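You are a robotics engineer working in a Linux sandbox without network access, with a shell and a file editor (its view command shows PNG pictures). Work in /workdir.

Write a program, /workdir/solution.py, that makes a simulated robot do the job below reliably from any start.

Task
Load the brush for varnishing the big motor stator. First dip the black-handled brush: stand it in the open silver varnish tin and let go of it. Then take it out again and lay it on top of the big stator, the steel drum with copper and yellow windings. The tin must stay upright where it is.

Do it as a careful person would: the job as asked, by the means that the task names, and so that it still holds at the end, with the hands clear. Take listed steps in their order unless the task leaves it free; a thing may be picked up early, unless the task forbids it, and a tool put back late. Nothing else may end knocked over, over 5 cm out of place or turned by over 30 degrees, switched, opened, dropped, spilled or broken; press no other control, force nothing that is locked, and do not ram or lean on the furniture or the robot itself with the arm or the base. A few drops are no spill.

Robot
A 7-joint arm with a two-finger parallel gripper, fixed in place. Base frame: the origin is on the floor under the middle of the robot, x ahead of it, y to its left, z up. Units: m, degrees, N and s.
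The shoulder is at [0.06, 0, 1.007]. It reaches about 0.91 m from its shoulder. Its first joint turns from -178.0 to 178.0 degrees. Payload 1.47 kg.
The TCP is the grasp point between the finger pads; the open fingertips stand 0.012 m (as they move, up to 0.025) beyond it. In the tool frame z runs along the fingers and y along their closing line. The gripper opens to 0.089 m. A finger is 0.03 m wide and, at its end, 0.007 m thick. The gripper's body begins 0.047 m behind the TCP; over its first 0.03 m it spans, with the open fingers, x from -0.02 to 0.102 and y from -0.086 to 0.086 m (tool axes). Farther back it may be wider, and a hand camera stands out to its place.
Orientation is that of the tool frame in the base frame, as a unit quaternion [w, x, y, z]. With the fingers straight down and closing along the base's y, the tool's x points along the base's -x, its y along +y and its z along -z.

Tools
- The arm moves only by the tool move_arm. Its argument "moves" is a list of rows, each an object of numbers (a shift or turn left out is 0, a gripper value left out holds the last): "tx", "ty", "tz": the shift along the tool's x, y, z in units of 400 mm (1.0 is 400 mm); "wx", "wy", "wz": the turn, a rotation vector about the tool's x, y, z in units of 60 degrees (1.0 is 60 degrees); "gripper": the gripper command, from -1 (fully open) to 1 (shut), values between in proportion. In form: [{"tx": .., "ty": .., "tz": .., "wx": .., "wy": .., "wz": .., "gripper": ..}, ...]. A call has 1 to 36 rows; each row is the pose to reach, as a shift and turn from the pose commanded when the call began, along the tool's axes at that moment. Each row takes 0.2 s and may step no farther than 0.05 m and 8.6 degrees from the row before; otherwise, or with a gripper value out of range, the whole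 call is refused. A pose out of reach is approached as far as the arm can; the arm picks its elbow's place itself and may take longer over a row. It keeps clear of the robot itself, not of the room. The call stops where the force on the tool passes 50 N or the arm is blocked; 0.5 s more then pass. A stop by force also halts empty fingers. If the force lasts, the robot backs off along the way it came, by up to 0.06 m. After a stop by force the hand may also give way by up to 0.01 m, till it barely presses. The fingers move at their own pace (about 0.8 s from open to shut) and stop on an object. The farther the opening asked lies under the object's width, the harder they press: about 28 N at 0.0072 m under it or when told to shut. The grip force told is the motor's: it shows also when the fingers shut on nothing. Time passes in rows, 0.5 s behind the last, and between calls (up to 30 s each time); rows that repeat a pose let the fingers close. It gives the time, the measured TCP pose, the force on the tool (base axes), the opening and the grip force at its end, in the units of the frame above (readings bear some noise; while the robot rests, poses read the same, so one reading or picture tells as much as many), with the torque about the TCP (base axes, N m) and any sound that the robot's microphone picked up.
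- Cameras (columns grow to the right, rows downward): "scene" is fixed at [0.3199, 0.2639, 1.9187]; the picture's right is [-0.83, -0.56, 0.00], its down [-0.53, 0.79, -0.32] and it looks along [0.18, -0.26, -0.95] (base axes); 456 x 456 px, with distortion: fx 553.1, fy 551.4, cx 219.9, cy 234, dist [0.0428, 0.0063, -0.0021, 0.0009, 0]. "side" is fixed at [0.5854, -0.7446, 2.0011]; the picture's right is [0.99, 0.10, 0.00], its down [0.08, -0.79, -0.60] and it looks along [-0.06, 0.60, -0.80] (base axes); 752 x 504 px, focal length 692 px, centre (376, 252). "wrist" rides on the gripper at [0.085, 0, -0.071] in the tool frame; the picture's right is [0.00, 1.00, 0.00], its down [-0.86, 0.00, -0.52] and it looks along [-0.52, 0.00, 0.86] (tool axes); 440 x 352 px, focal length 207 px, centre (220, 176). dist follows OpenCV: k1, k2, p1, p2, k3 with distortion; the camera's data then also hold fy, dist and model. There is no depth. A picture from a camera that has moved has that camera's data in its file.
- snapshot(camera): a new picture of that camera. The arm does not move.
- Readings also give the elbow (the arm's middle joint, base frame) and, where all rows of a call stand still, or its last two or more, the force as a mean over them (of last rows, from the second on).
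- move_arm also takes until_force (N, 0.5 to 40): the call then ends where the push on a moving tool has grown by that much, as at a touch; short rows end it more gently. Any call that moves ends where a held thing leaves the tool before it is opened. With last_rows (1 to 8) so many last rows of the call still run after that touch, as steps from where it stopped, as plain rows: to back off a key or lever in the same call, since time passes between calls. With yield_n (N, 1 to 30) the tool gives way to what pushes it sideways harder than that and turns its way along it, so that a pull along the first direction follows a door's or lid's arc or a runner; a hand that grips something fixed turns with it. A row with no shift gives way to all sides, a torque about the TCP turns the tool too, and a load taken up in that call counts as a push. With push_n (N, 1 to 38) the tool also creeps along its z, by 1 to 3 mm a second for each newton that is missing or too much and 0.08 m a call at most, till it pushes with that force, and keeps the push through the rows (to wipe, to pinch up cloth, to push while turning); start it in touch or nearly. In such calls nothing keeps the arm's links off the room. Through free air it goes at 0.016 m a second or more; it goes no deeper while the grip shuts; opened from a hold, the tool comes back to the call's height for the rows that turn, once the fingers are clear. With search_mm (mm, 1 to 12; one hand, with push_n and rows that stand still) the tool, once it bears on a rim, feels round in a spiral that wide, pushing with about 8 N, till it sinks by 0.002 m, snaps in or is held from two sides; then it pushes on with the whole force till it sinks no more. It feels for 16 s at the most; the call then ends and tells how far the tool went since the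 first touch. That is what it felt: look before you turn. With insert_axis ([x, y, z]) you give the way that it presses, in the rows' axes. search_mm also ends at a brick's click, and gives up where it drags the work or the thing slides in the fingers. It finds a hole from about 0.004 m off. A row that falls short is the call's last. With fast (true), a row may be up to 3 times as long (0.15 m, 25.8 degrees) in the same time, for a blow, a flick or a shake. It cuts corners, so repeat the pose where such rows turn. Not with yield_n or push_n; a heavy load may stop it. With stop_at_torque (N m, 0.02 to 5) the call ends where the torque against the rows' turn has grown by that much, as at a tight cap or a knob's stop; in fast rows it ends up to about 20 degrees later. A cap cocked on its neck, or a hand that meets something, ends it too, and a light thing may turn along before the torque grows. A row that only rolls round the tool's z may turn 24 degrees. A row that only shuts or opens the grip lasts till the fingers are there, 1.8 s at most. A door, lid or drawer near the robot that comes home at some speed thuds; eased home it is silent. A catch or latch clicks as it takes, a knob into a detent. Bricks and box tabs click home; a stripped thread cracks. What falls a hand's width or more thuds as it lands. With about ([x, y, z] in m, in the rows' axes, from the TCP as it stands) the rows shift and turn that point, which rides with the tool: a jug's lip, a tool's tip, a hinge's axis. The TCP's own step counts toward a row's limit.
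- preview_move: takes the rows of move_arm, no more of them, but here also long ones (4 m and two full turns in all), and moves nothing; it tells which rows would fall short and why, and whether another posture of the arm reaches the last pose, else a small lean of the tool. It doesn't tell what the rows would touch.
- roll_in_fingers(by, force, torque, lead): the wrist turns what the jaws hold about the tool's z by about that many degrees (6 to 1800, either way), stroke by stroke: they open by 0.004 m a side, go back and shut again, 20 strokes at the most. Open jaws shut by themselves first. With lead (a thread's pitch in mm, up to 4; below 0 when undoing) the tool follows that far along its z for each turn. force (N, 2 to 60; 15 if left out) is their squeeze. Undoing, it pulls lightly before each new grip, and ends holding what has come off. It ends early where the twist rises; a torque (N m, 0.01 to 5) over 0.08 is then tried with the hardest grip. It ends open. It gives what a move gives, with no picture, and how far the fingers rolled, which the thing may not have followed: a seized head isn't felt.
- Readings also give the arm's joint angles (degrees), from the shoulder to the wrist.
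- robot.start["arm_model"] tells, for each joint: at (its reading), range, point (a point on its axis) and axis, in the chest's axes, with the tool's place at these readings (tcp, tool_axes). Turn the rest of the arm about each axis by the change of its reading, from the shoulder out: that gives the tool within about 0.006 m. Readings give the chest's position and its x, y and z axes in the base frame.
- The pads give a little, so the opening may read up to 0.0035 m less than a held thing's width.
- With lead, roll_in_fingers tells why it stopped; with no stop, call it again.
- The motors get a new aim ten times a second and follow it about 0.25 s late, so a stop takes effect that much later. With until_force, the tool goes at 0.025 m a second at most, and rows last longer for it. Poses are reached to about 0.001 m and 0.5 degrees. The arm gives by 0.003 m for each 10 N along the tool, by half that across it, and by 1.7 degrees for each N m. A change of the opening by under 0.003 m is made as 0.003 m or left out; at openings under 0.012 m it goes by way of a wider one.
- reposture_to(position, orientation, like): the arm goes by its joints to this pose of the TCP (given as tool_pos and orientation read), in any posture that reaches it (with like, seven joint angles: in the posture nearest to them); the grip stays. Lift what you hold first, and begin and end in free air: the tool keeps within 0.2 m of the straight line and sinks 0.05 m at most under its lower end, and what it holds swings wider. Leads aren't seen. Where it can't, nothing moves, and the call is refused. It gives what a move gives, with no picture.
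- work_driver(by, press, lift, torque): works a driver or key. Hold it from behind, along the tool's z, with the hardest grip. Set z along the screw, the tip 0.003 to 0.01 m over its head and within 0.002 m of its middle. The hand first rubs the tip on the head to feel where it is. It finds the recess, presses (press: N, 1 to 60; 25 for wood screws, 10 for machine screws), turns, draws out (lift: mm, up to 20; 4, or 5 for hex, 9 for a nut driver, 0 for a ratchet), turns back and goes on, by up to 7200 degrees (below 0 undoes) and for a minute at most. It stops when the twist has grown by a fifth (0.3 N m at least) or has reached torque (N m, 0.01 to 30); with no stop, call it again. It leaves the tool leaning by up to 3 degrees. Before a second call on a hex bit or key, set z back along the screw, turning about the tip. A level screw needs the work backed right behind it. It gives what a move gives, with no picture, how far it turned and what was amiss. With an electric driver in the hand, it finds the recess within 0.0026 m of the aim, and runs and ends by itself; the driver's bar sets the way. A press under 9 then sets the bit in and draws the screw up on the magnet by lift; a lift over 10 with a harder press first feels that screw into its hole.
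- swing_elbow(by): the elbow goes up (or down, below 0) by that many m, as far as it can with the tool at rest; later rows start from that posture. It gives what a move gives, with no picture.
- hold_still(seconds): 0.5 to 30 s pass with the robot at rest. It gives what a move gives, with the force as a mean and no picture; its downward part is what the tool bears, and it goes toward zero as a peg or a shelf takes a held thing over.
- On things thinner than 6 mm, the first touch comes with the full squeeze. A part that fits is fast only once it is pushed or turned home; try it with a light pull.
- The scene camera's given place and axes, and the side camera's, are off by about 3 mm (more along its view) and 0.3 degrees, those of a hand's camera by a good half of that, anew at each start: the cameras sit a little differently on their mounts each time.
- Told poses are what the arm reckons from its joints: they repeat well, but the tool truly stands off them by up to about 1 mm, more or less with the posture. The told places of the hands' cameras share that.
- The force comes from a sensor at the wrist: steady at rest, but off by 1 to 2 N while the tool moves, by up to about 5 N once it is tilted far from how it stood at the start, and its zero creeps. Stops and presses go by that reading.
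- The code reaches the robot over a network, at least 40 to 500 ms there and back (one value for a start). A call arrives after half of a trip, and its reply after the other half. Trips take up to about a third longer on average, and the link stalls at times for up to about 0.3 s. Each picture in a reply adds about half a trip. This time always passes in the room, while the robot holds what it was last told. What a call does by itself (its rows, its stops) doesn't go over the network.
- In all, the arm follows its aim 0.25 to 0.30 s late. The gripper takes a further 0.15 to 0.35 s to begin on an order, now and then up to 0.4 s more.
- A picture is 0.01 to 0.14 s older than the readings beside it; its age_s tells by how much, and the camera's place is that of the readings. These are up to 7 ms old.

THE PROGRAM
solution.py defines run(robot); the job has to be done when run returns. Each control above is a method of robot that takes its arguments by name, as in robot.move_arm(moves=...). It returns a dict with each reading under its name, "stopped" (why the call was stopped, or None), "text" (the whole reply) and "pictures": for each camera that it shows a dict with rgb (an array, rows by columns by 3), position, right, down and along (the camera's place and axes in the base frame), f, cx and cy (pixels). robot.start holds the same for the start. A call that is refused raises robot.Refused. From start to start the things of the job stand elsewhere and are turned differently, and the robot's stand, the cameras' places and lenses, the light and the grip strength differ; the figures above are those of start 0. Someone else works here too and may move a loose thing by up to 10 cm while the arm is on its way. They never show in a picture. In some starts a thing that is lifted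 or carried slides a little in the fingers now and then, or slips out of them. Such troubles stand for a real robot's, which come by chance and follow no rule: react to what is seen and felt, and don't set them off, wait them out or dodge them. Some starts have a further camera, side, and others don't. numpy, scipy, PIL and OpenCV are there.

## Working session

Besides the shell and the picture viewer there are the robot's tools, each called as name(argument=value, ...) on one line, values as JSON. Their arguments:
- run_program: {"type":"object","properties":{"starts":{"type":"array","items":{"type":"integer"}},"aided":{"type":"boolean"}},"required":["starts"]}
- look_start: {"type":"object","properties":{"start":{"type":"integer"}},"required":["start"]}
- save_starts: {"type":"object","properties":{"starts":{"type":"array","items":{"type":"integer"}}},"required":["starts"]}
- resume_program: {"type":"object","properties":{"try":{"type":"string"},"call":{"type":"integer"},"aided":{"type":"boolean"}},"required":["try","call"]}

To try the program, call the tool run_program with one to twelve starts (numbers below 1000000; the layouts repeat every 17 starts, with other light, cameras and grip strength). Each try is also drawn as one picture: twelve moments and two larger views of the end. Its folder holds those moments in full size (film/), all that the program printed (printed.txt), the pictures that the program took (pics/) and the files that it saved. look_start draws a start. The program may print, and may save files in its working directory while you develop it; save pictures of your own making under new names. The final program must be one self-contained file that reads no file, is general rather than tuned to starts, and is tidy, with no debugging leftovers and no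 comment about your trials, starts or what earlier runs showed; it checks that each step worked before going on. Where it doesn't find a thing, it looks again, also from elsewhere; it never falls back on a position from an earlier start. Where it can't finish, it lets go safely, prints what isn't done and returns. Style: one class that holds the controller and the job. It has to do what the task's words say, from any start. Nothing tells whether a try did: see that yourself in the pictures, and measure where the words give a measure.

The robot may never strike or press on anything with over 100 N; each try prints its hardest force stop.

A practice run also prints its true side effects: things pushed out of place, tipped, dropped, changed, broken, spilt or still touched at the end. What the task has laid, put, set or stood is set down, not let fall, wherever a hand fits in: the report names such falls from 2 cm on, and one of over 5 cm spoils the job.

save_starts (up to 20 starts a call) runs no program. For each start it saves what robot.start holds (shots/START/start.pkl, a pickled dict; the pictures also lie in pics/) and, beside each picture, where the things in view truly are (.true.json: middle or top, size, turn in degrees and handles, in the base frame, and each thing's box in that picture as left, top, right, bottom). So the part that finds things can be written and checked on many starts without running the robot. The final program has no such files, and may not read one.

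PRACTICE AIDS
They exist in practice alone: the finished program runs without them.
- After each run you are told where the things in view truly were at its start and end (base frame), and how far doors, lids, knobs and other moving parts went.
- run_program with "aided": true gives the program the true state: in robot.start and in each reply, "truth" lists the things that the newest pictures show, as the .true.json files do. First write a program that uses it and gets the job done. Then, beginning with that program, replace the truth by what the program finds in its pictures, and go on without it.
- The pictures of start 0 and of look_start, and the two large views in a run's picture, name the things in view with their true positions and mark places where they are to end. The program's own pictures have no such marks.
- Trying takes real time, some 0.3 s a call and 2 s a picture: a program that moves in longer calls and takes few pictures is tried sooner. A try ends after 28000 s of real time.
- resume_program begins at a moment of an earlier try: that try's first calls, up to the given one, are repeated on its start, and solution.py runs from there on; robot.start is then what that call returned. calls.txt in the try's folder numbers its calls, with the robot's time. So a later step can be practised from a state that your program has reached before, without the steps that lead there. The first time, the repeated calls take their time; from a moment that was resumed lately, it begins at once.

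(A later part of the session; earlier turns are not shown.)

run_program(starts=[8000,8001,8002,8003,8004,8005,8006,8007,8008], aided=false)

```text
start 8000: the program ran to its end; ended at 92 s after 68 calls; force stops 0; side effects: none; picture: runs/032_start8000/film.png
truly, at the start (base frame, m): varnish brush middle [0.555, -0.247, 0.856], turned -35.0 degrees; large motor stator middle [0.528, 0.044, 0.944], turned -38.0 degrees; varnish tin middle [0.357, 0.279, 0.915], turned -55.0 degrees; cardboard sheet middle [0.55, 0.066, 0.852], turned -52.0 degrees
truly, at the end (base frame, m): varnish brush middle [0.53, 0.041, 1.04], turned 55.0 degrees; large motor stator middle [0.528, 0.044, 0.944], turned -38.0 degrees; varnish brush bristles middle [0.584, 0.118, 1.04], turned to 0.1 degrees (shut -40.0, open 40.0); cardboard sheet middle [0.55, 0.066, 0.852], turned -52.0 degrees; blue wire offcut middle [0.676, -0.058, 0.855], turned -169.0 degrees; blue wire offcut middle [0.66, -0.084, 0.853], turned 174.0 degrees; blue wire offcut middle [0.668, -0.11, 0.851], turned 137.0 degrees; varnish tin middle [0.357, 0.279, 0.915], turned -55.0 degrees; small red pliers handle middle [0.776, -0.064, 0.855], turned to 0.0 degrees (shut 0.0, open 32.0); steel pin punch middle [0.746, 0.238, 0.855], turned 38.0 degrees; small red pliers middle [0.79, -0.055, 0.855], turned 101.0 degrees; wooden stirring stick middle [0.795, 0.192, 0.854], turned 28.0 degrees; spliced lead middle [0.657, 0.333, 0.853], turned -33.0 degrees; tangled copper wad middle [0.895, 0.063, 0.899], turned -84.0 degrees
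truly, parts that move: small red pliers handle turns from 0 (shut) to 32 (open) degrees: 0 at the start, 0 to 0 on the way, 0 at the end; varnish brush bristles turns from -40 (shut) to 40 (open) degrees: 0.2 at the start, -1.5 to 0.3 on the way, 0.1 at the end; combination pliers handle turns from 0 (shut) to 32 (open) degrees: -0 at the start, -0 to -0 on the way, -0 at the end; small steel pliers handle turns from 0 (shut) to 32 (open) degrees: -0 at the start, -0 to -0 on the way, -0 at the end; lighter button slides from 0 (shut) to 4 (open) mm: -0 at the start, -0 to -0 on the way, -0 at the end; diagonal pliers handle turns from 0 (shut) to 32 (open) degrees: 0 at the start, 0 to 0 on the way, 0 at the end
Done: the brush was stood in the tin and now lies on the stator.

start 8001: the program ran to its end; ended at 106 s after 69 calls; force stops 0; side effects: none; picture: runs/032_start8001/film.png
truly, at the start (base frame, m): varnish brush middle [0.699, -0.23, 0.856], turned -74.0 degrees; large motor stator middle [0.634, 0.079, 0.944], turned -38.0 degrees; varnish tin middle [0.368, 0.192, 0.915], turned 135.0 degrees
truly, at the end (base frame, m): varnish brush middle [0.632, 0.079, 1.04], turned 58.0 degrees; large motor stator middle [0.634, 0.079, 0.944], turned -38.0 degrees; varnish brush bristles middle [0.683, 0.159, 1.041], turned to -0.0 degrees (shut -40.0, open 40.0); cardboard sheet middle [0.656, 0.102, 0.852], turned -52.0 degrees; blue wire offcut middle [0.782, -0.023, 0.855], turned -169.0 degrees; blue wire offcut middle [0.766, -0.049, 0.853], turned 174.0 degrees; varnish tin middle [0.368, 0.192, 0.915], turned 135.0 degrees; blue wire offcut middle [0.774, -0.075, 0.851], turned 137.0 degrees; steel pin punch middle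 [0.852, 0.273, 0.855], turned 38.0 degrees; small red pliers handle middle [0.882, -0.029, 0.855], turned to 0.0 degrees (shut 0.0, open 32.0); small red pliers middle [0.896, -0.019, 0.855], turned 101.0 degrees; wooden stirring stick middle [0.901, 0.227, 0.854], turned 28.0 degrees; spliced lead middle [0.764, 0.368, 0.853], turned -33.0 degrees
truly, parts that move: varnish brush bristles turns from -40 (shut) to 40 (open) degrees: 0.2 at the start, -2.2 to 0.3 on the way, -0 at the end; combination pliers handle turns from 0 (shut) to 32 (open) degrees: -0 at the start, -0 to -0 on the way, -0 at the end; small red pliers handle turns from 0 (shut) to 32 (open) degrees: 0 at the start, 0 to 0 on the way, 0 at the end; diagonal pliers handle turns from 0 (shut) to 32 (open) degrees: 0 at the start, 0 to 0 on the way, 0 at the end; lighter button slides from 0 (shut) to 4 (open) mm: -0 at the start, -0 to -0 on the way, -0 at the end
Done: the brush was stood in the tin and now lies on the stator.

start 8002: the program ran to its end; ended at 85 s after 62 calls; force stops 0; side effects: none; picture: runs/032_start8002/film.png
truly, at the start (base frame, m): varnish brush middle [0.268, -0.56, 0.856], turned 82.0 degrees; large motor stator middle [0.454, -0.443, 0.944], turned -84.0 degrees; varnish tin middle [0.506, -0.182, 0.915], turned -7.0 degrees; wire lacing hook middle [0.439, -0.043, 0.855], turned 166.0 degrees; small screwdriver middle [0.402, 0.01, 0.86], turned -178.0 degrees; wooden tamping stick middle [0.424, 0.041, 0.861], turned -172.0 degrees; fibre slot drift middle [0.512, -0.04, 0.853], turned -43.0 degrees
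truly, at the end (base frame, m): varnish brush middle [0.452, -0.442, 1.04], turned 1.0 degrees; large motor stator middle [0.454, -0.443, 0.944], turned -84.0 degrees; varnish brush bristles middle [0.546, -0.441, 1.04], turned to 0.2 degrees (shut -40.0, open 40.0); cardboard sheet middle [0.485, -0.442, 0.852], turned -97.0 degrees; varnish tin middle [0.506, -0.182, 0.915], turned -7.0 degrees; blue wire offcut middle [0.487, -0.62, 0.855], turned 146.0 degrees; blue wire offcut middle [0.457, -0.626, 0.853], turned 129.0 degrees; blue wire offcut middle [0.444, -0.651, 0.851], turned 92.0 degrees; small red pliers handle middle [0.553, -0.694, 0.855], turned to 0.0 degrees (shut 0.0, open 32.0); steel pin punch middle [0.745, -0.46, 0.855], turned -7.0 degrees; small red pliers middle [0.569, -0.697, 0.855], turned 56.0 degrees; wooden stirring stick middle [0.747, -0.527, 0.854], turned -17.0 degrees; spliced lead middle [0.75, -0.33, 0.853], turned -78.0 degrees
truly, parts that move: varnish brush bristles turns from -40 (shut) to 40 (open) degrees: 0.2 at the start, -0.8 to 0.3 on the way, 0.2 at the end; combination pliers handle turns from 0 (shut) to 32 (open) degrees: -0 at the start, -0 to -0 on the way, -0 at the end; small red pliers handle turns from 0 (shut) to 32 (open) degrees: 0 at the start, 0 to 0 on the way, 0 at the end; lighter button slides from 0 (shut) to 4 (open) mm: -0 at the start, -0 to -0 on the way, -0 at the end
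Done: the brush was stood in the tin and now lies on the stator.

start 8003: the program ran to its end; ended at 109 s after 71 calls; force stops 0; side effects: none; picture: runs/032_start8003/film.png
truly, at the start (base frame, m): varnish brush middle [0.507, -0.13, 0.856], turned -52.0 degrees; large motor stator middle [0.599, 0.044, 0.944], turned -38.0 degrees; varnish brush bristles middle [0.564, -0.204, 0.856], turned to 0.2 degrees (shut -40.0, open 40.0)
truly, at the end (base frame, m): varnish brush middle [0.601, 0.043, 1.04], turned 56.0 degrees; large motor stator middle [0.599, 0.044, 0.944], turned -38.0 degrees; varnish brush bristles middle [0.654, 0.121, 1.041], turned to -0.1 degrees (shut -40.0, open 40.0); cardboard sheet middle [0.621, 0.066, 0.852], turned -52.0 degrees; blue wire offcut middle [0.747, -0.058, 0.855], turned -169.0 degrees; blue wire offcut middle [0.731, -0.084, 0.853], turned 174.0 degrees; blue wire offcut middle [0.739, -0.11, 0.851], turned 137.0 degrees; varnish tin middle [0.351, 0.162, 0.915], turned -134.0 degrees; small red pliers handle middle [0.847, -0.064, 0.855], turned to 0.0 degrees (shut 0.0, open 32.0); steel pin punch middle [0.816, 0.238, 0.855], turned 38.0 degrees; small red pliers middle [0.86, -0.055, 0.855], turned 101.0 degrees; wooden stirring stick middle [0.865, 0.192, 0.854], turned 28.0 degrees; spliced lead middle [0.728, 0.333, 0.853], turned -33.0 degrees; tangled copper wad middle [0.966, 0.063, 0.899], turned -84.0 degrees
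truly, parts that move: varnish brush bristles turns from -40 (shut) to 40 (open) degrees: 0.2 at the start, -1 to 0.3 on the way, -0.1 at the end; combination pliers handle turns from 0 (shut) to 32 (open) degrees: -0 at the start, -0 to -0 on the way, -0 at the end; small red pliers handle turns from 0 (shut) to 32 (open) degrees: 0 at the start, 0 to 0 on the way, 0 at the end; lighter button slides from 0 (shut) to 4 (open) mm: -0 at the start, -0 to -0 on the way, -0 at the end; diagonal pliers handle turns from 0 (shut) to 32 (open) degrees: 0 at the start, 0 to 0 on the way, 0 at the end
Done: the brush was stood in the tin and now lies on the stator.

start 8004: the program ran to its end; ended at 104 s after 68 calls; force stops 0; side effects: none; picture: runs/032_start8004/film.png
truly, at the start (base frame, m): varnish brush middle [0.519, -0.216, 0.856], turned -50.0 degrees; large motor stator middle [0.564, 0.009, 0.944], turned -38.0 degrees; varnish tin middle [0.388, 0.221, 0.915], turned 128.0 degrees; cardboard sheet middle [0.585, 0.031, 0.852], turned -52.0 degrees; blue wire offcut middle [0.712, -0.094, 0.855], turned -169.0 degrees
truly, at the end (base frame, m): varnish brush middle [0.562, 0.008, 1.04], turned 51.0 degrees; large motor stator middle [0.564, 0.009, 0.944], turned -38.0 degrees; varnish brush bristles middle [0.621, 0.081, 1.04], turned to 0.2 degrees (shut -40.0, open 40.0); cardboard sheet middle [0.585, 0.031, 0.852], turned -52.0 degrees; blue wire offcut middle [0.712, -0.094, 0.855], turned -169.0 degrees; blue wire offcut middle [0.695, -0.12, 0.853], turned 174.0 degrees; varnish tin middle [0.388, 0.221, 0.915], turned 128.0 degrees; blue wire offcut middle [0.703, -0.146, 0.851], turned 137.0 degrees; small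 red pliers handle middle [0.811, -0.099, 0.855], turned to 0.0 degrees (shut 0.0, open 32.0); steel pin punch middle [0.781, 0.202, 0.855], turned 38.0 degrees; small red pliers middle [0.825, -0.09, 0.855], turned 101.0 degrees; wooden stirring stick middle [0.83, 0.157, 0.854], turned 28.0 degrees; spliced lead middle [0.693, 0.297, 0.853], turned -33.0 degrees
truly, parts that move: varnish brush bristles turns from -40 (shut) to 40 (open) degrees: 0.2 at the start, -1.6 to 0.3 on the way, 0.2 at the end; combination pliers handle turns from 0 (shut) to 32 (open) degrees: -0 at the start, -0 to -0 on the way, -0 at the end; small red pliers handle turns from 0 (shut) to 32 (open) degrees: 0 at the start, 0 to 0 on the way, 0 at the end; diagonal pliers handle turns from 0 (shut) to 32 (open) degrees: 0 at the start, 0 to 0 on the way, 0 at the end; lighter button slides from 0 (shut) to 4 (open) mm: -0 at the start, -0 to -0 on the way, -0 at the end
Done: the brush was stood in the tin and now lies on the stator.

start 8005: the program ran to its end; ended at 104 s after 67 calls; force stops 0; side effects: none; picture: runs/032_start8005/film.png
truly, at the start (base frame, m): varnish brush middle [0.611, -0.296, 0.856], turned 127.0 degrees; large motor stator middle [0.599, -0.027, 0.944], turned -38.0 degrees
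truly, at the end (base frame, m): varnish brush middle [0.597, -0.026, 1.04], turned 48.0 degrees; large motor stator middle [0.599, -0.027, 0.944], turned -38.0 degrees; varnish brush bristles middle [0.66, 0.044, 1.041], turned to -0.0 degrees (shut -40.0, open 40.0); cardboard sheet middle [0.621, -0.005, 0.852], turned -52.0 degrees; blue wire offcut middle [0.747, -0.129, 0.855], turned -169.0 degrees; blue wire offcut middle [0.731, -0.155, 0.853], turned 175.0 degrees; blue wire offcut middle [0.739, -0.181, 0.851], turned 137.0 degrees; varnish tin middle [0.495, 0.276, 0.915], turned -44.0 degrees; small red pliers handle middle [0.847, -0.135, 0.855], turned to 0.0 degrees (shut 0.0, open 32.0); steel pin punch middle [0.816, 0.167, 0.855], turned 38.0 degrees; small red pliers middle [0.86, -0.125, 0.855], turned 101.0 degrees; wooden stirring stick middle [0.865, 0.121, 0.854], turned 28.0 degrees; spliced lead middle [0.728, 0.262, 0.853], turned -33.0 degrees; tangled copper wad middle [0.966, -0.008, 0.899], turned -84.0 degrees
truly, parts that move: varnish brush bristles turns from -40 (shut) to 40 (open) degrees: 0.2 at the start, -1.7 to 0.3 on the way, -0 at the end; combination pliers handle turns from 0 (shut) to 32 (open) degrees: -0 at the start, -0 to -0 on the way, -0 at the end; small red pliers handle turns from 0 (shut) to 32 (open) degrees: 0 at the start, 0 to 0 on the way, 0 at the end; lighter button slides from 0 (shut) to 4 (open) mm: -0 at the start, -0 to -0 on the way, -0 at the end
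Done: the brush was stood in the tin and now lies on the stator.

start 8006: the program ran to its end; ended at 105 s after 69 calls; force stops 0; side effects: none; picture: runs/032_start8006/film.png
truly, at the start (base frame, m): varnish brush middle [0.659, -0.211, 0.856], turned 39.0 degrees; varnish tin top [0.366, 0.183, 0.854], turned 103.0 degrees; large motor stator middle [0.599, 0.044, 0.944], turned -38.0 degrees; cardboard sheet middle [0.621, 0.066, 0.852], turned -52.0 degrees; varnish brush bristles middle [0.732, -0.152, 0.856], turned to 0.2 degrees (shut -40.0, open 40.0); varnish tin middle [0.366, 0.183, 0.915], turned 103.0 degrees; blue wire offcut middle [0.739, -0.11, 0.851], turned 137.0 degrees
truly, at the end (base frame, m): varnish brush middle [0.603, 0.045, 1.04], turned 55.0 degrees; large motor stator middle [0.599, 0.044, 0.944], turned -38.0 degrees; varnish brush bristles middle [0.657, 0.122, 1.041], turned to -0.1 degrees (shut -40.0, open 40.0); cardboard sheet middle [0.621, 0.066, 0.852], turned -52.0 degrees; blue wire offcut middle [0.747, -0.058, 0.855], turned -169.0 degrees; blue wire offcut middle [0.731, -0.084, 0.853], turned 175.0 degrees; varnish tin middle [0.366, 0.183, 0.915], turned 103.0 degrees; blue wire offcut middle [0.739, -0.11, 0.851], turned 137.0 degrees; small red pliers handle middle [0.847, -0.064, 0.855], turned to 0.0 degrees (shut 0.0, open 32.0); steel pin punch middle [0.816, 0.238, 0.855], turned 38.0 degrees; small red pliers middle [0.86, -0.055, 0.855], turned 101.0 degrees; wooden stirring stick middle [0.865, 0.192, 0.854], turned 28.0 degrees; spliced lead middle [0.728, 0.333, 0.853], turned -33.0 degrees; tangled copper wad middle [0.966, 0.063, 0.899], turned -84.0 degrees
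truly, parts that move: varnish brush bristles turns from -40 (shut) to 40 (open) degrees: 0.2 at the start, -0.8 to 0.3 on the way, -0.1 at the end; combination pliers handle turns from 0 (shut) to 32 (open) degrees: -0 at the start, -0 to -0 on the way, -0 at the end; small red pliers handle turns from 0 (shut) to 32 (open) degrees: 0 at the start, 0 to 0 on the way, 0 at the end; small steel pliers handle turns from 0 (shut) to 32 (open) degrees: -0 at the start, -0 to -0 on the way, -0 at the end; diagonal pliers handle turns from 0 (shut) to 32 (open) degrees: 0 at the start, 0 to 0 on the way, 0 at the end; lighter button slides from 0 (shut) to 4 (open) mm: -0 at the start, -0 to -0 on the way, -0 at the end
Done: the brush was stood in the tin and now lies on the stator.

start 8007: the program ran to its end; ended at 108 s after 73 calls; force stops 0; side effects: none; picture: runs/032_start8007/film.png
truly, at the start (base frame, m): varnish brush middle [0.61, -0.207, 0.856], turned -7.0 degrees; large motor stator middle [0.564, 0.079, 0.944], turned -38.0 degrees; varnish tin middle [0.277, 0.187, 0.915], turned -113.0 degrees; cardboard sheet middle [0.585, 0.102, 0.852], turned -52.0 degrees; blue wire offcut middle [0.712, -0.023, 0.855], turned -169.0 degrees
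truly, at the end (base frame, m): varnish brush middle [0.566, 0.08, 1.04], turned 58.0 degrees; varnish tin top [0.277, 0.187, 0.854], turned -113.0 degrees; large motor stator middle [0.564, 0.079, 0.944], turned -38.0 degrees; varnish brush bristles middle [0.615, 0.16, 1.041], turned to -0.1 degrees (shut -40.0, open 40.0); cardboard sheet middle [0.585, 0.102, 0.852], turned -52.0 degrees; blue wire offcut middle [0.712, -0.023, 0.855], turned -169.0 degrees; blue wire offcut middle [0.695, -0.049, 0.853], turned 174.0 degrees; blue wire offcut middle [0.703, -0.075, 0.851], turned 137.0 degrees; varnish tin middle [0.277, 0.187, 0.915], turned -113.0 degrees; small red pliers handle middle [0.811, -0.029, 0.855], turned to 0.0 degrees (shut 0.0, open 32.0); steel pin punch middle [0.781, 0.273, 0.855], turned 38.0 degrees; small red pliers middle [0.825, -0.019, 0.855], turned 101.0 degrees; wooden stirring stick middle [0.83, 0.227, 0.854], turned 28.0 degrees; spliced lead middle [0.693, 0.368, 0.853], turned -33.0 degrees; tangled copper wad middle [0.93, 0.098, 0.899], turned -84.0 degrees
truly, parts that move: varnish brush bristles turns from -40 (shut) to 40 (open) degrees: 0.2 at the start, -1.8 to 0.3 on the way, -0.1 at the end; small red pliers handle turns from 0 (shut) to 32 (open) degrees: 0 at the start, 0 to 0 on the way, 0 at the end; combination pliers handle turns from 0 (shut) to 32 (open) degrees: -0 at the start, -0 to -0 on the way, -0 at the end; small steel pliers handle turns from 0 (shut) to 32 (open) degrees: -0 at the start, -0 to -0 on the way, -0 at the end; diagonal pliers handle turns from 0 (shut) to 32 (open) degrees: 0 at the start, 0 to 0 on the way, 0 at the end; lighter button slides from 0 (shut) to 4 (open) mm: -0 at the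 start, -0 to -0 on the way, -0 at the end
Done: the brush was stood in the tin and now lies on the stator.

start 8008: the program ran to its end; ended at 120 s after 71 calls; force stops 0; side effects: none; picture: runs/032_start8008/film.png
truly, at the start (base frame, m): varnish brush middle [0.668, -0.244, 0.856], turned 23.0 degrees; large motor stator middle [0.599, 0.044, 0.944], turned -38.0 degrees; varnish tin middle [0.314, 0.149, 0.915], turned -120.0 degrees; wire lacing hook middle [0.305, 0.315, 0.855], turned -149.0 degrees; fibre slot drift middle [0.355, 0.369, 0.853], turned 2.0 degrees; small screwdriver middle [0.242, 0.327, 0.86], turned -133.0 degrees; wooden tamping stick middle [0.235, 0.365, 0.861], turned -127.0 degrees
truly, at the end (base frame, m): varnish brush middle [0.599, 0.047, 1.04], turned 56.0 degrees; varnish tin top [0.314, 0.149, 0.854], turned -120.0 degrees; large motor stator middle [0.599, 0.044, 0.944], turned -38.0 degrees; varnish brush bristles middle [0.652, 0.124, 1.041], turned to -0.1 degrees (shut -40.0, open 40.0); cardboard sheet middle [0.621, 0.066, 0.852], turned -52.0 degrees; blue wire offcut middle [0.747, -0.058, 0.855], turned -169.0 degrees; blue wire offcut middle [0.731, -0.084, 0.853], turned 174.0 degrees; blue wire offcut middle [0.739, -0.11, 0.851], turned 137.0 degrees; varnish tin middle [0.314, 0.149, 0.915], turned -120.0 degrees; small red pliers handle middle [0.847, -0.064, 0.855], turned to 0.0 degrees (shut 0.0, open 32.0); steel pin punch middle [0.816, 0.238, 0.855], turned 38.0 degrees; small red pliers middle [0.86, -0.055, 0.855], turned 101.0 degrees; wooden stirring stick middle [0.865, 0.192, 0.854], turned 28.0 degrees; spliced lead middle [0.728, 0.333, 0.853], turned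 -33.0 degrees; tangled copper wad middle [0.966, 0.063, 0.899], turned -84.0 degrees
truly, parts that move: small red pliers handle turns from 0 (shut) to 32 (open) degrees: 0 at the start, 0 to 0 on the way, 0 at the end; varnish brush bristles turns from -40 (shut) to 40 (open) degrees: 0.2 at the start, -1.7 to 0.3 on the way, -0.1 at the end; combination pliers handle turns from 0 (shut) to 32 (open) degrees: -0 at the start, -0 to -0 on the way, -0 at the end; small steel pliers handle turns from 0 (shut) to 32 (open) degrees: -0 at the start, -0 to -0 on the way, -0 at the end; diagonal pliers handle turns from 0 (shut) to 32 (open) degrees: 0 at the start, 0 to 0 on the way, 0 at the end; lighter button slides from 0 (shut) to 4 (open) mm: -0 at the start, -0 to -0 on the way, -0 at the end
Done: the brush was stood in the tin and now lies on the stator.
```

run_program(starts=[8009,8010,8011,8012,8013,8014,8015,8016], aided=false)

```text
start 8009: the program ran to its end; ended at 122 s after 76 calls; force stops 0; side effects: none; picture: runs/033_start8009/film.png
truly, at the start (base frame, m): varnish brush middle [0.606, -0.252, 0.856], turned 47.0 degrees; large motor stator middle [0.528, 0.044, 0.944], turned -38.0 degrees; varnish tin middle [0.284, 0.163, 0.915], turned 128.0 degrees; cardboard sheet middle [0.55, 0.066, 0.852], turned -52.0 degrees
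truly, at the end (base frame, m): varnish brush middle [0.526, 0.044, 1.04], turned 53.0 degrees; large motor stator middle [0.528, 0.044, 0.944], turned -38.0 degrees; varnish brush bristles middle [0.582, 0.119, 1.04], turned to 0.1 degrees (shut -40.0, open 40.0); cardboard sheet middle [0.55, 0.066, 0.852], turned -52.0 degrees; blue wire offcut middle [0.676, -0.058, 0.855], turned -169.0 degrees; blue wire offcut middle [0.66, -0.084, 0.853], turned 174.0 degrees; varnish tin middle [0.284, 0.163, 0.915], turned 128.0 degrees; blue wire offcut middle [0.668, -0.11, 0.851], turned 137.0 degrees; small red pliers handle middle [0.776, -0.064, 0.855], turned to 0.0 degrees (shut 0.0, open 32.0); steel pin punch middle [0.746, 0.238, 0.855], turned 38.0 degrees; small red pliers middle [0.79, -0.055, 0.855], turned 101.0 degrees; wooden stirring stick middle [0.795, 0.192, 0.854], turned 28.0 degrees; spliced lead middle [0.657, 0.333, 0.853], turned -33.0 degrees; tangled copper wad middle [0.895, 0.063, 0.899], turned -84.0 degrees
truly, parts that move: varnish brush bristles turns from -40 (shut) to 40 (open) degrees: 0.2 at the start, -1.4 to 0.3 on the way, 0.1 at the end; small red pliers handle turns from 0 (shut) to 32 (open) degrees: 0 at the start, 0 to 0 on the way, 0 at the end; combination pliers handle turns from 0 (shut) to 32 (open) degrees: -0 at the start, -0 to -0 on the way, -0 at the end; small steel pliers handle turns from 0 (shut) to 32 (open) degrees: -0 at the start, -0 to -0 on the way, -0 at the end; lighter button slides from 0 (shut) to 4 (open) mm: -0 at the start, -0 to -0 on the way, -0 at the end; diagonal pliers handle turns from 0 (shut) to 32 (open) degrees: 0 at the start, 0 to 0 on the way, 0 at the end
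Done: the brush was stood in the tin and now lies on the stator.

start 8010: the program ran to its end; ended at 120 s after 69 calls; force stops 0; side effects: none; picture: runs/033_start8010/film.png
truly, at the start (base frame, m): varnish brush middle [0.651, -0.192, 0.856], turned 119.0 degrees; large motor stator middle [0.634, 0.079, 0.944], turned -38.0 degrees; varnish brush bristles middle [0.606, -0.11, 0.856], turned to 0.2 degrees (shut -40.0, open 40.0)
truly, at the end (base frame, m): varnish brush middle [0.633, 0.079, 1.04], turned 57.0 degrees; varnish tin top [0.332, 0.167, 0.854], turned 98.0 degrees; large motor stator middle [0.634, 0.08, 0.944], turned -38.0 degrees; varnish brush bristles middle [0.684, 0.157, 1.04], turned to 0.1 degrees (shut -40.0, open 40.0); cardboard sheet middle [0.656, 0.102, 0.852], turned -52.0 degrees; blue wire offcut middle [0.782, -0.023, 0.855], turned -169.0 degrees; blue wire offcut middle [0.766, -0.049, 0.853], turned 174.0 degrees; blue wire offcut middle [0.774, -0.075, 0.851], turned 137.0 degrees; varnish tin middle [0.332, 0.167, 0.915], turned 98.0 degrees; small red pliers handle middle [0.882, -0.029, 0.855], turned to 0.0 degrees (shut 0.0, open 32.0); steel pin punch middle [0.852, 0.273, 0.855], turned 38.0 degrees; small red pliers middle [0.896, -0.019, 0.855], turned 101.0 degrees; wooden stirring stick middle [0.901, 0.227, 0.854], turned 28.0 degrees; spliced lead middle [0.764, 0.368, 0.853], turned -33.0 degrees
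truly, parts that move: varnish brush bristles turns from -40 (shut) to 40 (open) degrees: 0.2 at the start, -1.9 to 0.3 on the way, 0.1 at the end; combination pliers handle turns from 0 (shut) to 32 (open) degrees: -0 at the start, -0 to -0 on the way, -0 at the end; small red pliers handle turns from 0 (shut) to 32 (open) degrees: 0 at the start, 0 to 0 on the way, 0 at the end; small steel pliers handle turns from 0 (shut) to 32 (open) degrees: -0 at the start, -0 to -0 on the way, -0 at the end; diagonal pliers handle turns from 0 (shut) to 32 (open) degrees: 0 at the start, 0 to 0 on the way, 0 at the end; lighter button slides from 0 (shut) to 4 (open) mm: -0 at the start, -0 to -0 on the way, -0 at the end
Done: the brush was stood in the tin and now lies on the stator.

start 8011: the program ran to its end; ended at 95 s after 68 calls; force stops 0; side effects: none; picture: runs/033_start8011/film.png
truly, at the start (base frame, m): varnish brush middle [0.678, 0.319, 0.856], turned -176.0 degrees; varnish tin top [0.171, 0.337, 0.854], turned 91.0 degrees; large motor stator middle [0.442, 0.504, 0.944], turned 7.0 degrees
truly, at the end (base frame, m): varnish brush middle [0.443, 0.507, 1.04], turned 103.0 degrees; large motor stator middle [0.443, 0.505, 0.944], turned 7.0 degrees; varnish brush bristles middle [0.422, 0.598, 1.041], turned to -0.1 degrees (shut -40.0, open 40.0); cardboard sheet middle [0.442, 0.536, 0.852], turned -7.0 degrees; blue wire offcut middle [0.62, 0.537, 0.855], turned -124.0 degrees; blue wire offcut middle [0.626, 0.507, 0.853], turned -141.0 degrees; blue wire offcut middle [0.651, 0.494, 0.851], turned -178.0 degrees; varnish tin middle [0.171, 0.337, 0.915], turned 91.0 degrees; small red pliers handle middle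 [0.694, 0.603, 0.855], turned to 0.0 degrees (shut 0.0, open 32.0); steel pin punch middle [0.46, 0.795, 0.855], turned 83.0 degrees; small red pliers middle [0.697, 0.62, 0.855], turned 146.0 degrees; spliced lead middle [0.33, 0.8, 0.853], turned 12.0 degrees; wooden stirring stick middle [0.526, 0.797, 0.854], turned 73.0 degrees
truly, parts that move: varnish brush bristles turns from -40 (shut) to 40 (open) degrees: 0.2 at the start, -2.1 to 0.3 on the way, -0.1 at the end; combination pliers handle turns from 0 (shut) to 32 (open) degrees: -0 at the start, -0 to -0 on the way, -0 at the end; small red pliers handle turns from 0 (shut) to 32 (open) degrees: 0 at the start, 0 to 0 on the way, 0 at the end; small steel pliers handle turns from 0 (shut) to 32 (open) degrees: -0 at the start, -0 to -0 on the way, -0 at the end; diagonal pliers handle turns from 0 (shut) to 32 (open) degrees: 0 at the start, 0 to 0 on the way, 0 at the end; lighter button slides from 0 (shut) to 4 (open) mm: -0 at the start, -0 to -0 on the way, -0 at the end
Done: the brush was stood in the tin and now lies on the stator.

start 8012: the program ran to its end; ended at 129 s after 74 calls; force stops 0; side effects: none; picture: runs/033_start8012/film.png
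truly, at the start (base frame, m): varnish brush middle [0.743, -0.252, 0.856], turned 44.0 degrees; large motor stator middle [0.67, 0.044, 0.944], turned -38.0 degrees; varnish tin middle [0.397, 0.146, 0.915], turned -49.0 degrees
truly, at the end (base frame, m): varnish brush middle [0.671, 0.043, 1.04], turned 54.0 degrees; varnish tin top [0.397, 0.146, 0.854], turned -49.0 degrees; large motor stator middle [0.67, 0.044, 0.944], turned -38.0 degrees; varnish brush bristles middle [0.725, 0.119, 1.041], turned to -0.0 degrees (shut -40.0, open 40.0); cardboard sheet middle [0.691, 0.066, 0.852], turned -52.0 degrees; varnish tin middle [0.397, 0.146, 0.915], turned -49.0 degrees; blue wire offcut middle [0.81, -0.11, 0.851], turned 137.0 degrees; small red pliers handle middle [0.917, -0.064, 0.855], turned to 0.0 degrees (shut 0.0, open 32.0); steel pin punch middle [0.887, 0.238, 0.855], turned 38.0 degrees; small red pliers middle [0.931, -0.055, 0.855], turned 101.0 degrees; wooden stirring stick middle [0.936, 0.192, 0.854], turned 28.0 degrees; spliced lead middle [0.799, 0.333, 0.853], turned -33.0 degrees
truly, parts that move: varnish brush bristles turns from -40 (shut) to 40 (open) degrees: 0.2 at the start, -1.2 to 0.3 on the way, -0 at the end; small red pliers handle turns from 0 (shut) to 32 (open) degrees: 0 at the start, 0 to 0 on the way, 0 at the end; combination pliers handle turns from 0 (shut) to 32 (open) degrees: -0 at the start, -0 to -0 on the way, -0 at the end; small steel pliers handle turns from 0 (shut) to 32 (open) degrees: -0 at the start, -0 to -0 on the way, -0 at the end; lighter button slides from 0 (shut) to 4 (open) mm: -0 at the start, -0 to -0 on the way, -0 at the end; diagonal pliers handle turns from 0 (shut) to 32 (open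) degrees: 0 at the start, 0 to 0 on the way, 0 at the end
Done: the brush was stood in the tin and now lies on the stator.

start 8013: the program ran to its end; ended at 100 s after 72 calls; force stops 0; side effects: none; picture: runs/033_start8013/film.png
truly, at the start (base frame, m): varnish brush middle [0.555, -0.227, 0.856], turned -58.0 degrees; large motor stator middle [0.564, 0.009, 0.944], turned -38.0 degrees
truly, at the end (base frame, m): varnish brush middle [0.559, 0.009, 1.04], turned 51.0 degrees; large motor stator middle [0.564, 0.009, 0.944], turned -38.0 degrees; varnish brush bristles middle [0.618, 0.082, 1.04], turned to 0.2 degrees (shut -40.0, open 40.0); cardboard sheet middle [0.585, 0.031, 0.852], turned -52.0 degrees; blue wire offcut middle [0.712, -0.094, 0.855], turned -169.0 degrees; blue wire offcut middle [0.695, -0.119, 0.853], turned 175.0 degrees; varnish tin middle [0.418, 0.248, 0.915], turned -59.0 degrees; blue wire offcut middle [0.703, -0.146, 0.851], turned 137.0 degrees; small red pliers handle middle [0.811, -0.099, 0.855], turned to 0.0 degrees (shut 0.0, open 32.0); steel pin punch middle [0.781, 0.202, 0.855], turned 38.0 degrees; small red pliers middle [0.825, -0.09, 0.855], turned 101.0 degrees; wooden stirring stick middle [0.83, 0.157, 0.854], turned 28.0 degrees; spliced lead middle [0.693, 0.297, 0.853], turned -33.0 degrees
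truly, parts that move: varnish brush bristles turns from -40 (shut) to 40 (open) degrees: 0.2 at the start, -0.6 to 0.3 on the way, 0.2 at the end; combination pliers handle turns from 0 (shut) to 32 (open) degrees: -0 at the start, -0 to -0 on the way, -0 at the end; small red pliers handle turns from 0 (shut) to 32 (open) degrees: 0 at the start, 0 to 0 on the way, 0 at the end; lighter button slides from 0 (shut) to 4 (open) mm: -0 at the start, -0 to -0 on the way, -0 at the end; diagonal pliers handle turns from 0 (shut) to 32 (open) degrees: 0 at the start, 0 to 0 on the way, 0 at the end
Done: the brush was stood in the tin and now lies on the stator.

start 8014: the program ran to its end; ended at 96 s after 70 calls; force stops 0; side effects: none; picture: runs/033_start8014/film.png
truly, at the start (base frame, m): varnish brush middle [0.679, -0.18, 0.856], turned 35.0 degrees; large motor stator middle [0.634, 0.079, 0.944], turned -38.0 degrees; varnish tin middle [0.433, 0.255, 0.915], turned -61.0 degrees; wire lacing hook middle [0.341, 0.351, 0.855], turned -149.0 degrees; small screwdriver middle [0.277, 0.362, 0.86], turned -133.0 degrees; fibre slot drift middle [0.39, 0.404, 0.853], turned 2.0 degrees; wooden tamping stick middle [0.271, 0.4, 0.861], turned -127.0 degrees; gas lighter middle [0.241, 0.427, 0.855], turned -133.0 degrees
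truly, at the end (base frame, m): varnish brush middle [0.634, 0.078, 1.04], turned 57.0 degrees; large motor stator middle [0.634, 0.079, 0.944], turned -38.0 degrees; varnish brush bristles middle [0.685, 0.157, 1.041], turned to -0.1 degrees (shut -40.0, open 40.0); cardboard sheet middle [0.656, 0.101, 0.852], turned -52.0 degrees; varnish tin middle [0.433, 0.255, 0.915], turned -61.0 degrees; blue wire offcut middle [0.782, -0.023, 0.855], turned -169.0 degrees; blue wire offcut middle [0.766, -0.049, 0.853], turned 174.0 degrees; blue wire offcut middle [0.774, -0.075, 0.851], turned 137.0 degrees; small red pliers handle middle [0.882, -0.029, 0.855], turned to 0.0 degrees (shut 0.0, open 32.0); steel pin punch middle [0.852, 0.273, 0.855], turned 38.0 degrees; small red pliers middle [0.896, -0.02, 0.855], turned 101.0 degrees; wooden stirring stick middle [0.901, 0.227, 0.854], turned 28.0 degrees; spliced lead middle [0.764, 0.368, 0.853], turned -33.0 degrees
truly, parts that move: varnish brush bristles turns from -40 (shut) to 40 (open) degrees: 0.2 at the start, -0.7 to 0.3 on the way, -0.1 at the end; small red pliers handle turns from 0 (shut) to 32 (open) degrees: 0 at the start, 0 to 0 on the way, 0 at the end; combination pliers handle turns from 0 (shut) to 32 (open) degrees: -0 at the start, -0 to -0 on the way, -0 at the end; small steel pliers handle turns from 0 (shut) to 32 (open) degrees: -0 at the start, -0 to -0 on the way, -0 at the end; diagonal pliers handle turns from 0 (shut) to 32 (open) degrees: 0 at the start, 0 to 0 on the way, 0 at the end; lighter button slides from 0 (shut) to 4 (open) mm: -0 at the start, -0 to -0 on the way, -0 at the end
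Done: the brush was stood in the tin and now lies on the stator.

start 8015: the program ran to its end; ended at 114 s after 66 calls; force stops 0; side effects: none; picture: runs/033_start8015/film.png
truly, at the start (base frame, m): varnish brush middle [0.689, -0.227, 0.856], turned 47.0 degrees; large motor stator middle [0.599, 0.044, 0.944], turned -38.0 degrees
truly, at the end (base frame, m): varnish brush middle [0.598, 0.044, 1.04], turned 54.0 degrees; large motor stator middle [0.599, 0.044, 0.944], turned -38.0 degrees; varnish brush bristles middle [0.653, 0.12, 1.041], turned to -0.0 degrees (shut -40.0, open 40.0); cardboard sheet middle [0.621, 0.066, 0.852], turned -52.0 degrees; blue wire offcut middle [0.747, -0.058, 0.855], turned -169.0 degrees; blue wire offcut middle [0.731, -0.084, 0.853], turned 174.0 degrees; varnish tin middle [0.421, 0.241, 0.915], turned -23.0 degrees; blue wire offcut middle [0.739, -0.11, 0.851], turned 137.0 degrees; small red pliers handle middle [0.847, -0.064, 0.855], turned to 0.0 degrees (shut 0.0, open 32.0); steel pin punch middle [0.816, 0.238, 0.855], turned 38.0 degrees; small red pliers middle [0.86, -0.055, 0.855], turned 101.0 degrees; wooden stirring stick middle [0.865, 0.192, 0.854], turned 28.0 degrees; spliced lead middle [0.728, 0.333, 0.853], turned -33.0 degrees; tangled copper wad middle [0.966, 0.063, 0.899], turned -84.0 degrees
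truly, parts that move: varnish brush bristles turns from -40 (shut) to 40 (open) degrees: 0.2 at the start, -1.5 to 0.3 on the way, -0 at the end; combination pliers handle turns from 0 (shut) to 32 (open) degrees: -0 at the start, -0 to -0 on the way, -0 at the end; small red pliers handle turns from 0 (shut) to 32 (open) degrees: 0 at the start, 0 to 0 on the way, 0 at the end; small steel pliers handle turns from 0 (shut) to 32 (open) degrees: -0 at the start, -0 to -0 on the way, -0 at the end; lighter button slides from 0 (shut) to 4 (open) mm: -0 at the start, -0 to -0 on the way, -0 at the end; diagonal pliers handle turns from 0 (shut) to 32 (open) degrees: 0 at the start, 0 to 0 on the way, 0 at the end
Done: the brush was stood in the tin and now lies on the stator.

start 8016: the program ran to its end; ended at 96 s after 65 calls; force stops 0; side effects: none; picture: runs/033_start8016/film.png
truly, at the start (base frame, m): varnish brush middle [0.54, -0.075, 0.856], turned 108.0 degrees; large motor stator middle [0.599, 0.115, 0.944], turned -38.0 degrees; varnish tin middle [0.327, 0.221, 0.915], turned 66.0 degrees; wire lacing hook middle [0.305, 0.386, 0.855], turned -149.0 degrees; wooden tamping stick middle [0.235, 0.435, 0.861], turned -127.0 degrees
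truly, at the end (base frame, m): varnish brush middle [0.596, 0.117, 1.04], turned 63.0 degrees; large motor stator middle [0.599, 0.115, 0.944], turned -38.0 degrees; varnish brush bristles middle [0.639, 0.201, 1.041], turned to -0.1 degrees (shut -40.0, open 40.0); cardboard sheet middle [0.621, 0.137, 0.852], turned -52.0 degrees; blue wire offcut middle [0.747, 0.012, 0.855], turned -169.0 degrees; blue wire offcut middle [0.731, -0.014, 0.853], turned 175.0 degrees; blue wire offcut middle [0.739, -0.04, 0.851], turned 137.0 degrees; varnish tin middle [0.327, 0.221, 0.915], turned 66.0 degrees; steel pin punch middle [0.816, 0.308, 0.855], turned 38.0 degrees; small red pliers handle middle [0.847, 0.006, 0.855], turned to 0.0 degrees (shut 0.0, open 32.0); small red pliers middle [0.86, 0.016, 0.855], turned 101.0 degrees; wooden stirring stick middle [0.865, 0.262, 0.854], turned 28.0 degrees; spliced lead middle [0.728, 0.403, 0.853], turned -33.0 degrees
truly, parts that move: varnish brush bristles turns from -40 (shut) to 40 (open) degrees: -0.3 at the start, -2.6 to 0.2 on the way, -0.1 at the end; small red pliers handle turns from 0 (shut) to 32 (open) degrees: 0 at the start, 0 to 0 on the way, 0 at the end; combination pliers handle turns from 0 (shut) to 32 (open) degrees: -0 at the start, -0 to -0 on the way, -0 at the end; diagonal pliers handle turns from 0 (shut) to 32 (open) degrees: 0 at the start, 0 to 0 on the way, 0 at the end; lighter button slides from 0 (shut) to 4 (open) mm: -0 at the start, -0 to -0 on the way, -0 at the end
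Done: the brush was stood in the tin and now lies on the stator.
```

```bash
cd /workdir; cat dev/dipsheet.py; ls runs | tail -20
```

```text
import glob,sys,os
from PIL import Image,ImageDraw
ds=sorted(sum((glob.glob(f'runs/{a}_start*') for a in sys.argv[1:]),[]),key=lambda s:int(s.split('start')[1]))
W,H=264,211
n=len(ds); cols=6
sheet=Image.new('RGB',(cols*W,((2*n+cols-1)//cols)*H))
for i,d in enumerate(ds):
    fs=sorted(glob.glob(d+'/pics/*.png'))
    last=max(k for k,f in enumerate(fs) if 'wrist' not in f)
    for j,f in enumerate((fs[last+2],fs[-1])):
        im=Image.open(f).convert('RGB').resize((W,H)); ImageDraw.Draw(im).text((3,3),d.split('start')[1]+' '+os.path.basename(f)[:3],fill=(0,255,255))
        k=2*i+j; sheet.paste(im,(k%cols*W,k//cols*H))
sheet.save('dev/dipsheet.png')
031_start402
031_start472
031_start487
032_start8000
032_start8001
032_start8002
032_start8003
032_start8004
032_start8005
032_start8006
032_start8007
032_start8008
033_start8009
033_start8010
033_start8011
033_start8012
033_start8013
033_start8014
033_start8015
033_start8016
```

```bash
cd /workdir; python dev/dipsheet.py 032 033; grep -h -c Setback runs/03[23]_*/printed.txt | tr '\n' ' '; cmp dev/core.py solution.py && echo same
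```

```text
0 0 0 0 0 0 0 0 0 0 0 0 0 0 0 0 0 same
```

View /workdir/dev/dipsheet.png

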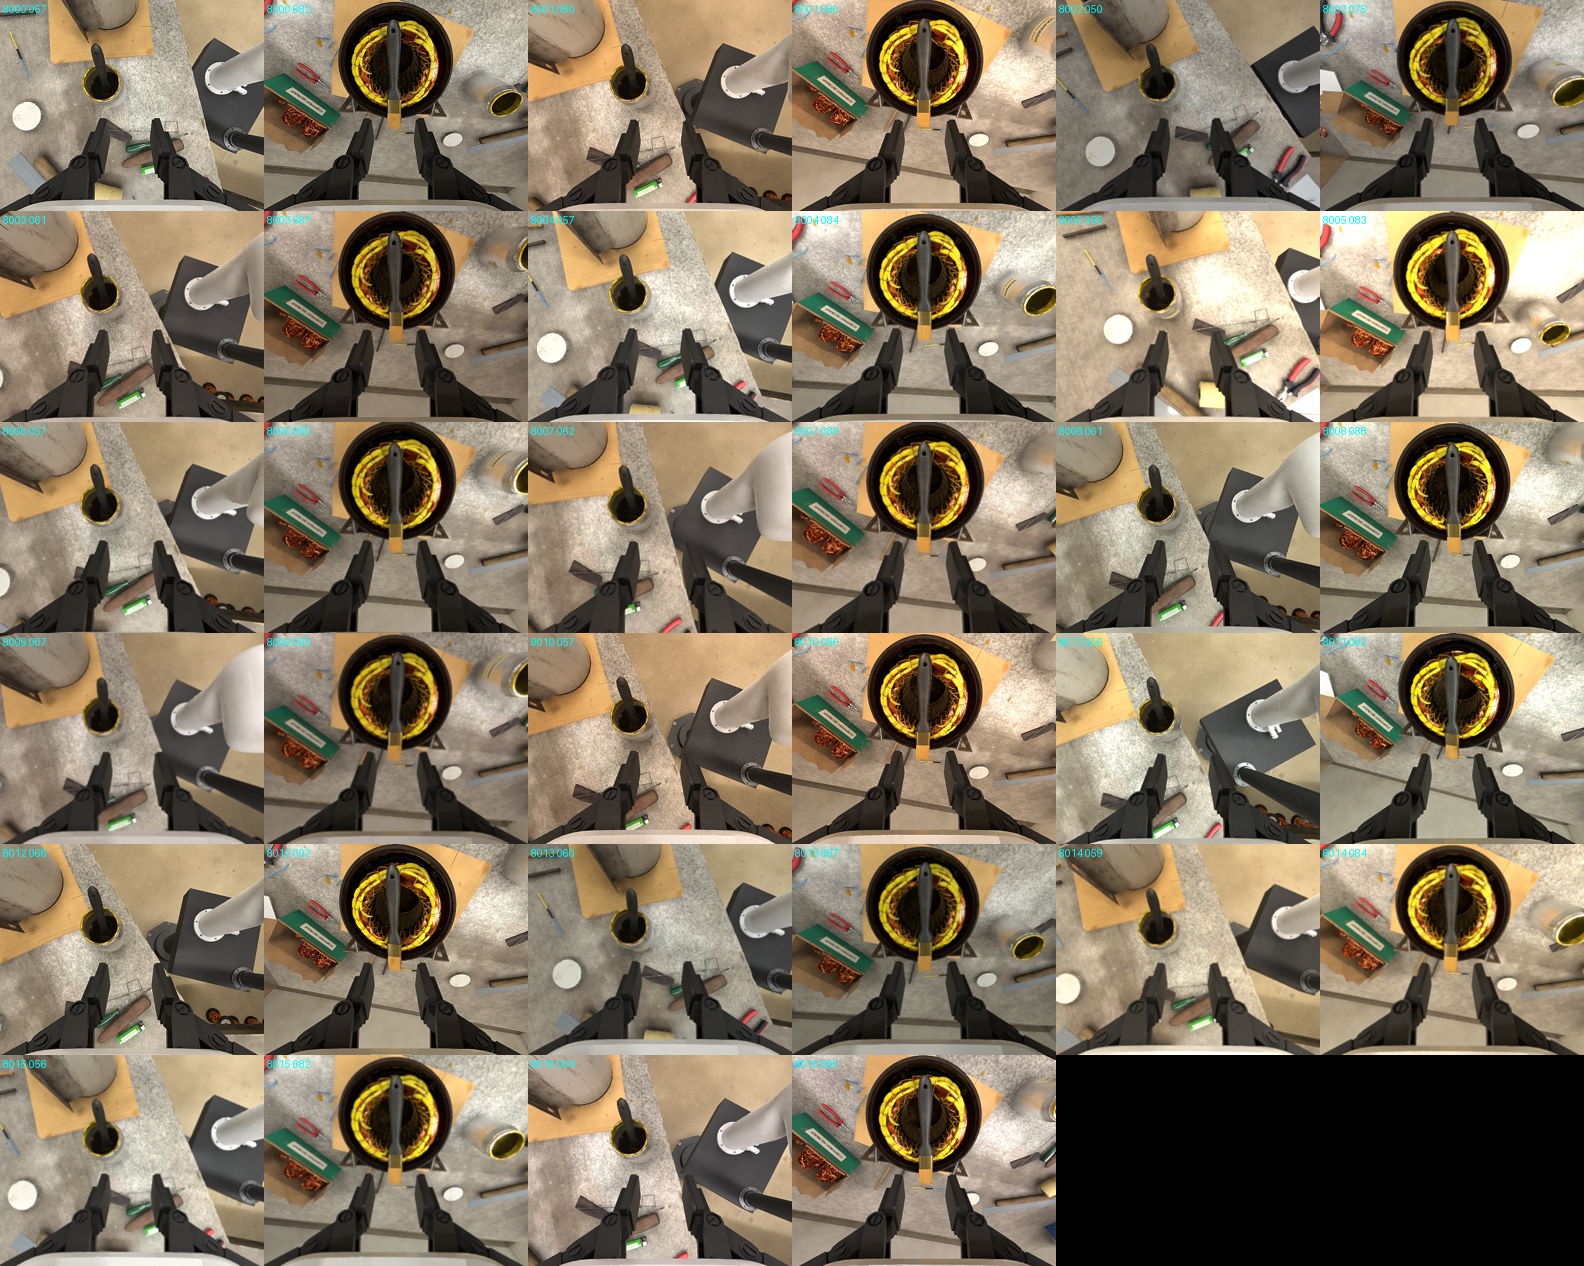

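View /workdir/runs/033_start8016/film.png

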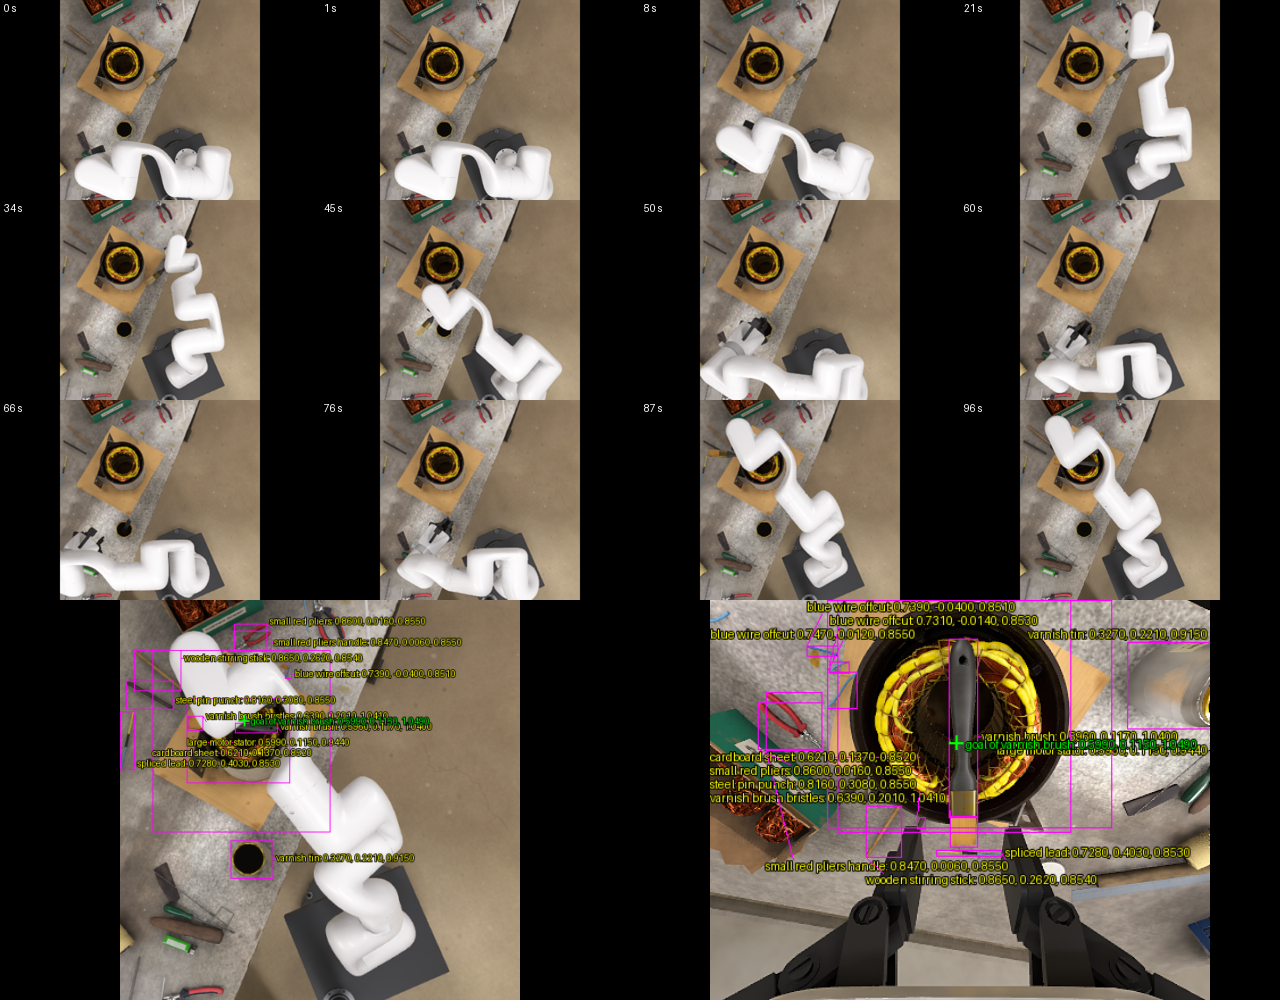

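```bash
cd /workdir; grep -nE "open\(|truth|pickle|json|imwrite|\.save\(|import " solution.py; cmp dev/core.py solution.py && echo "solution.py is the clean build that was just tried"; cat runs/03[23]_*/printed.txt | sort | uniq -c
```

```text
7:import cv2
8:import numpy as np
9:from scipy.spatial.transform import Rotation
solution.py is the clean build that was just tried
     17 Done: the brush was stood in the tin and now lies on the stator.
```

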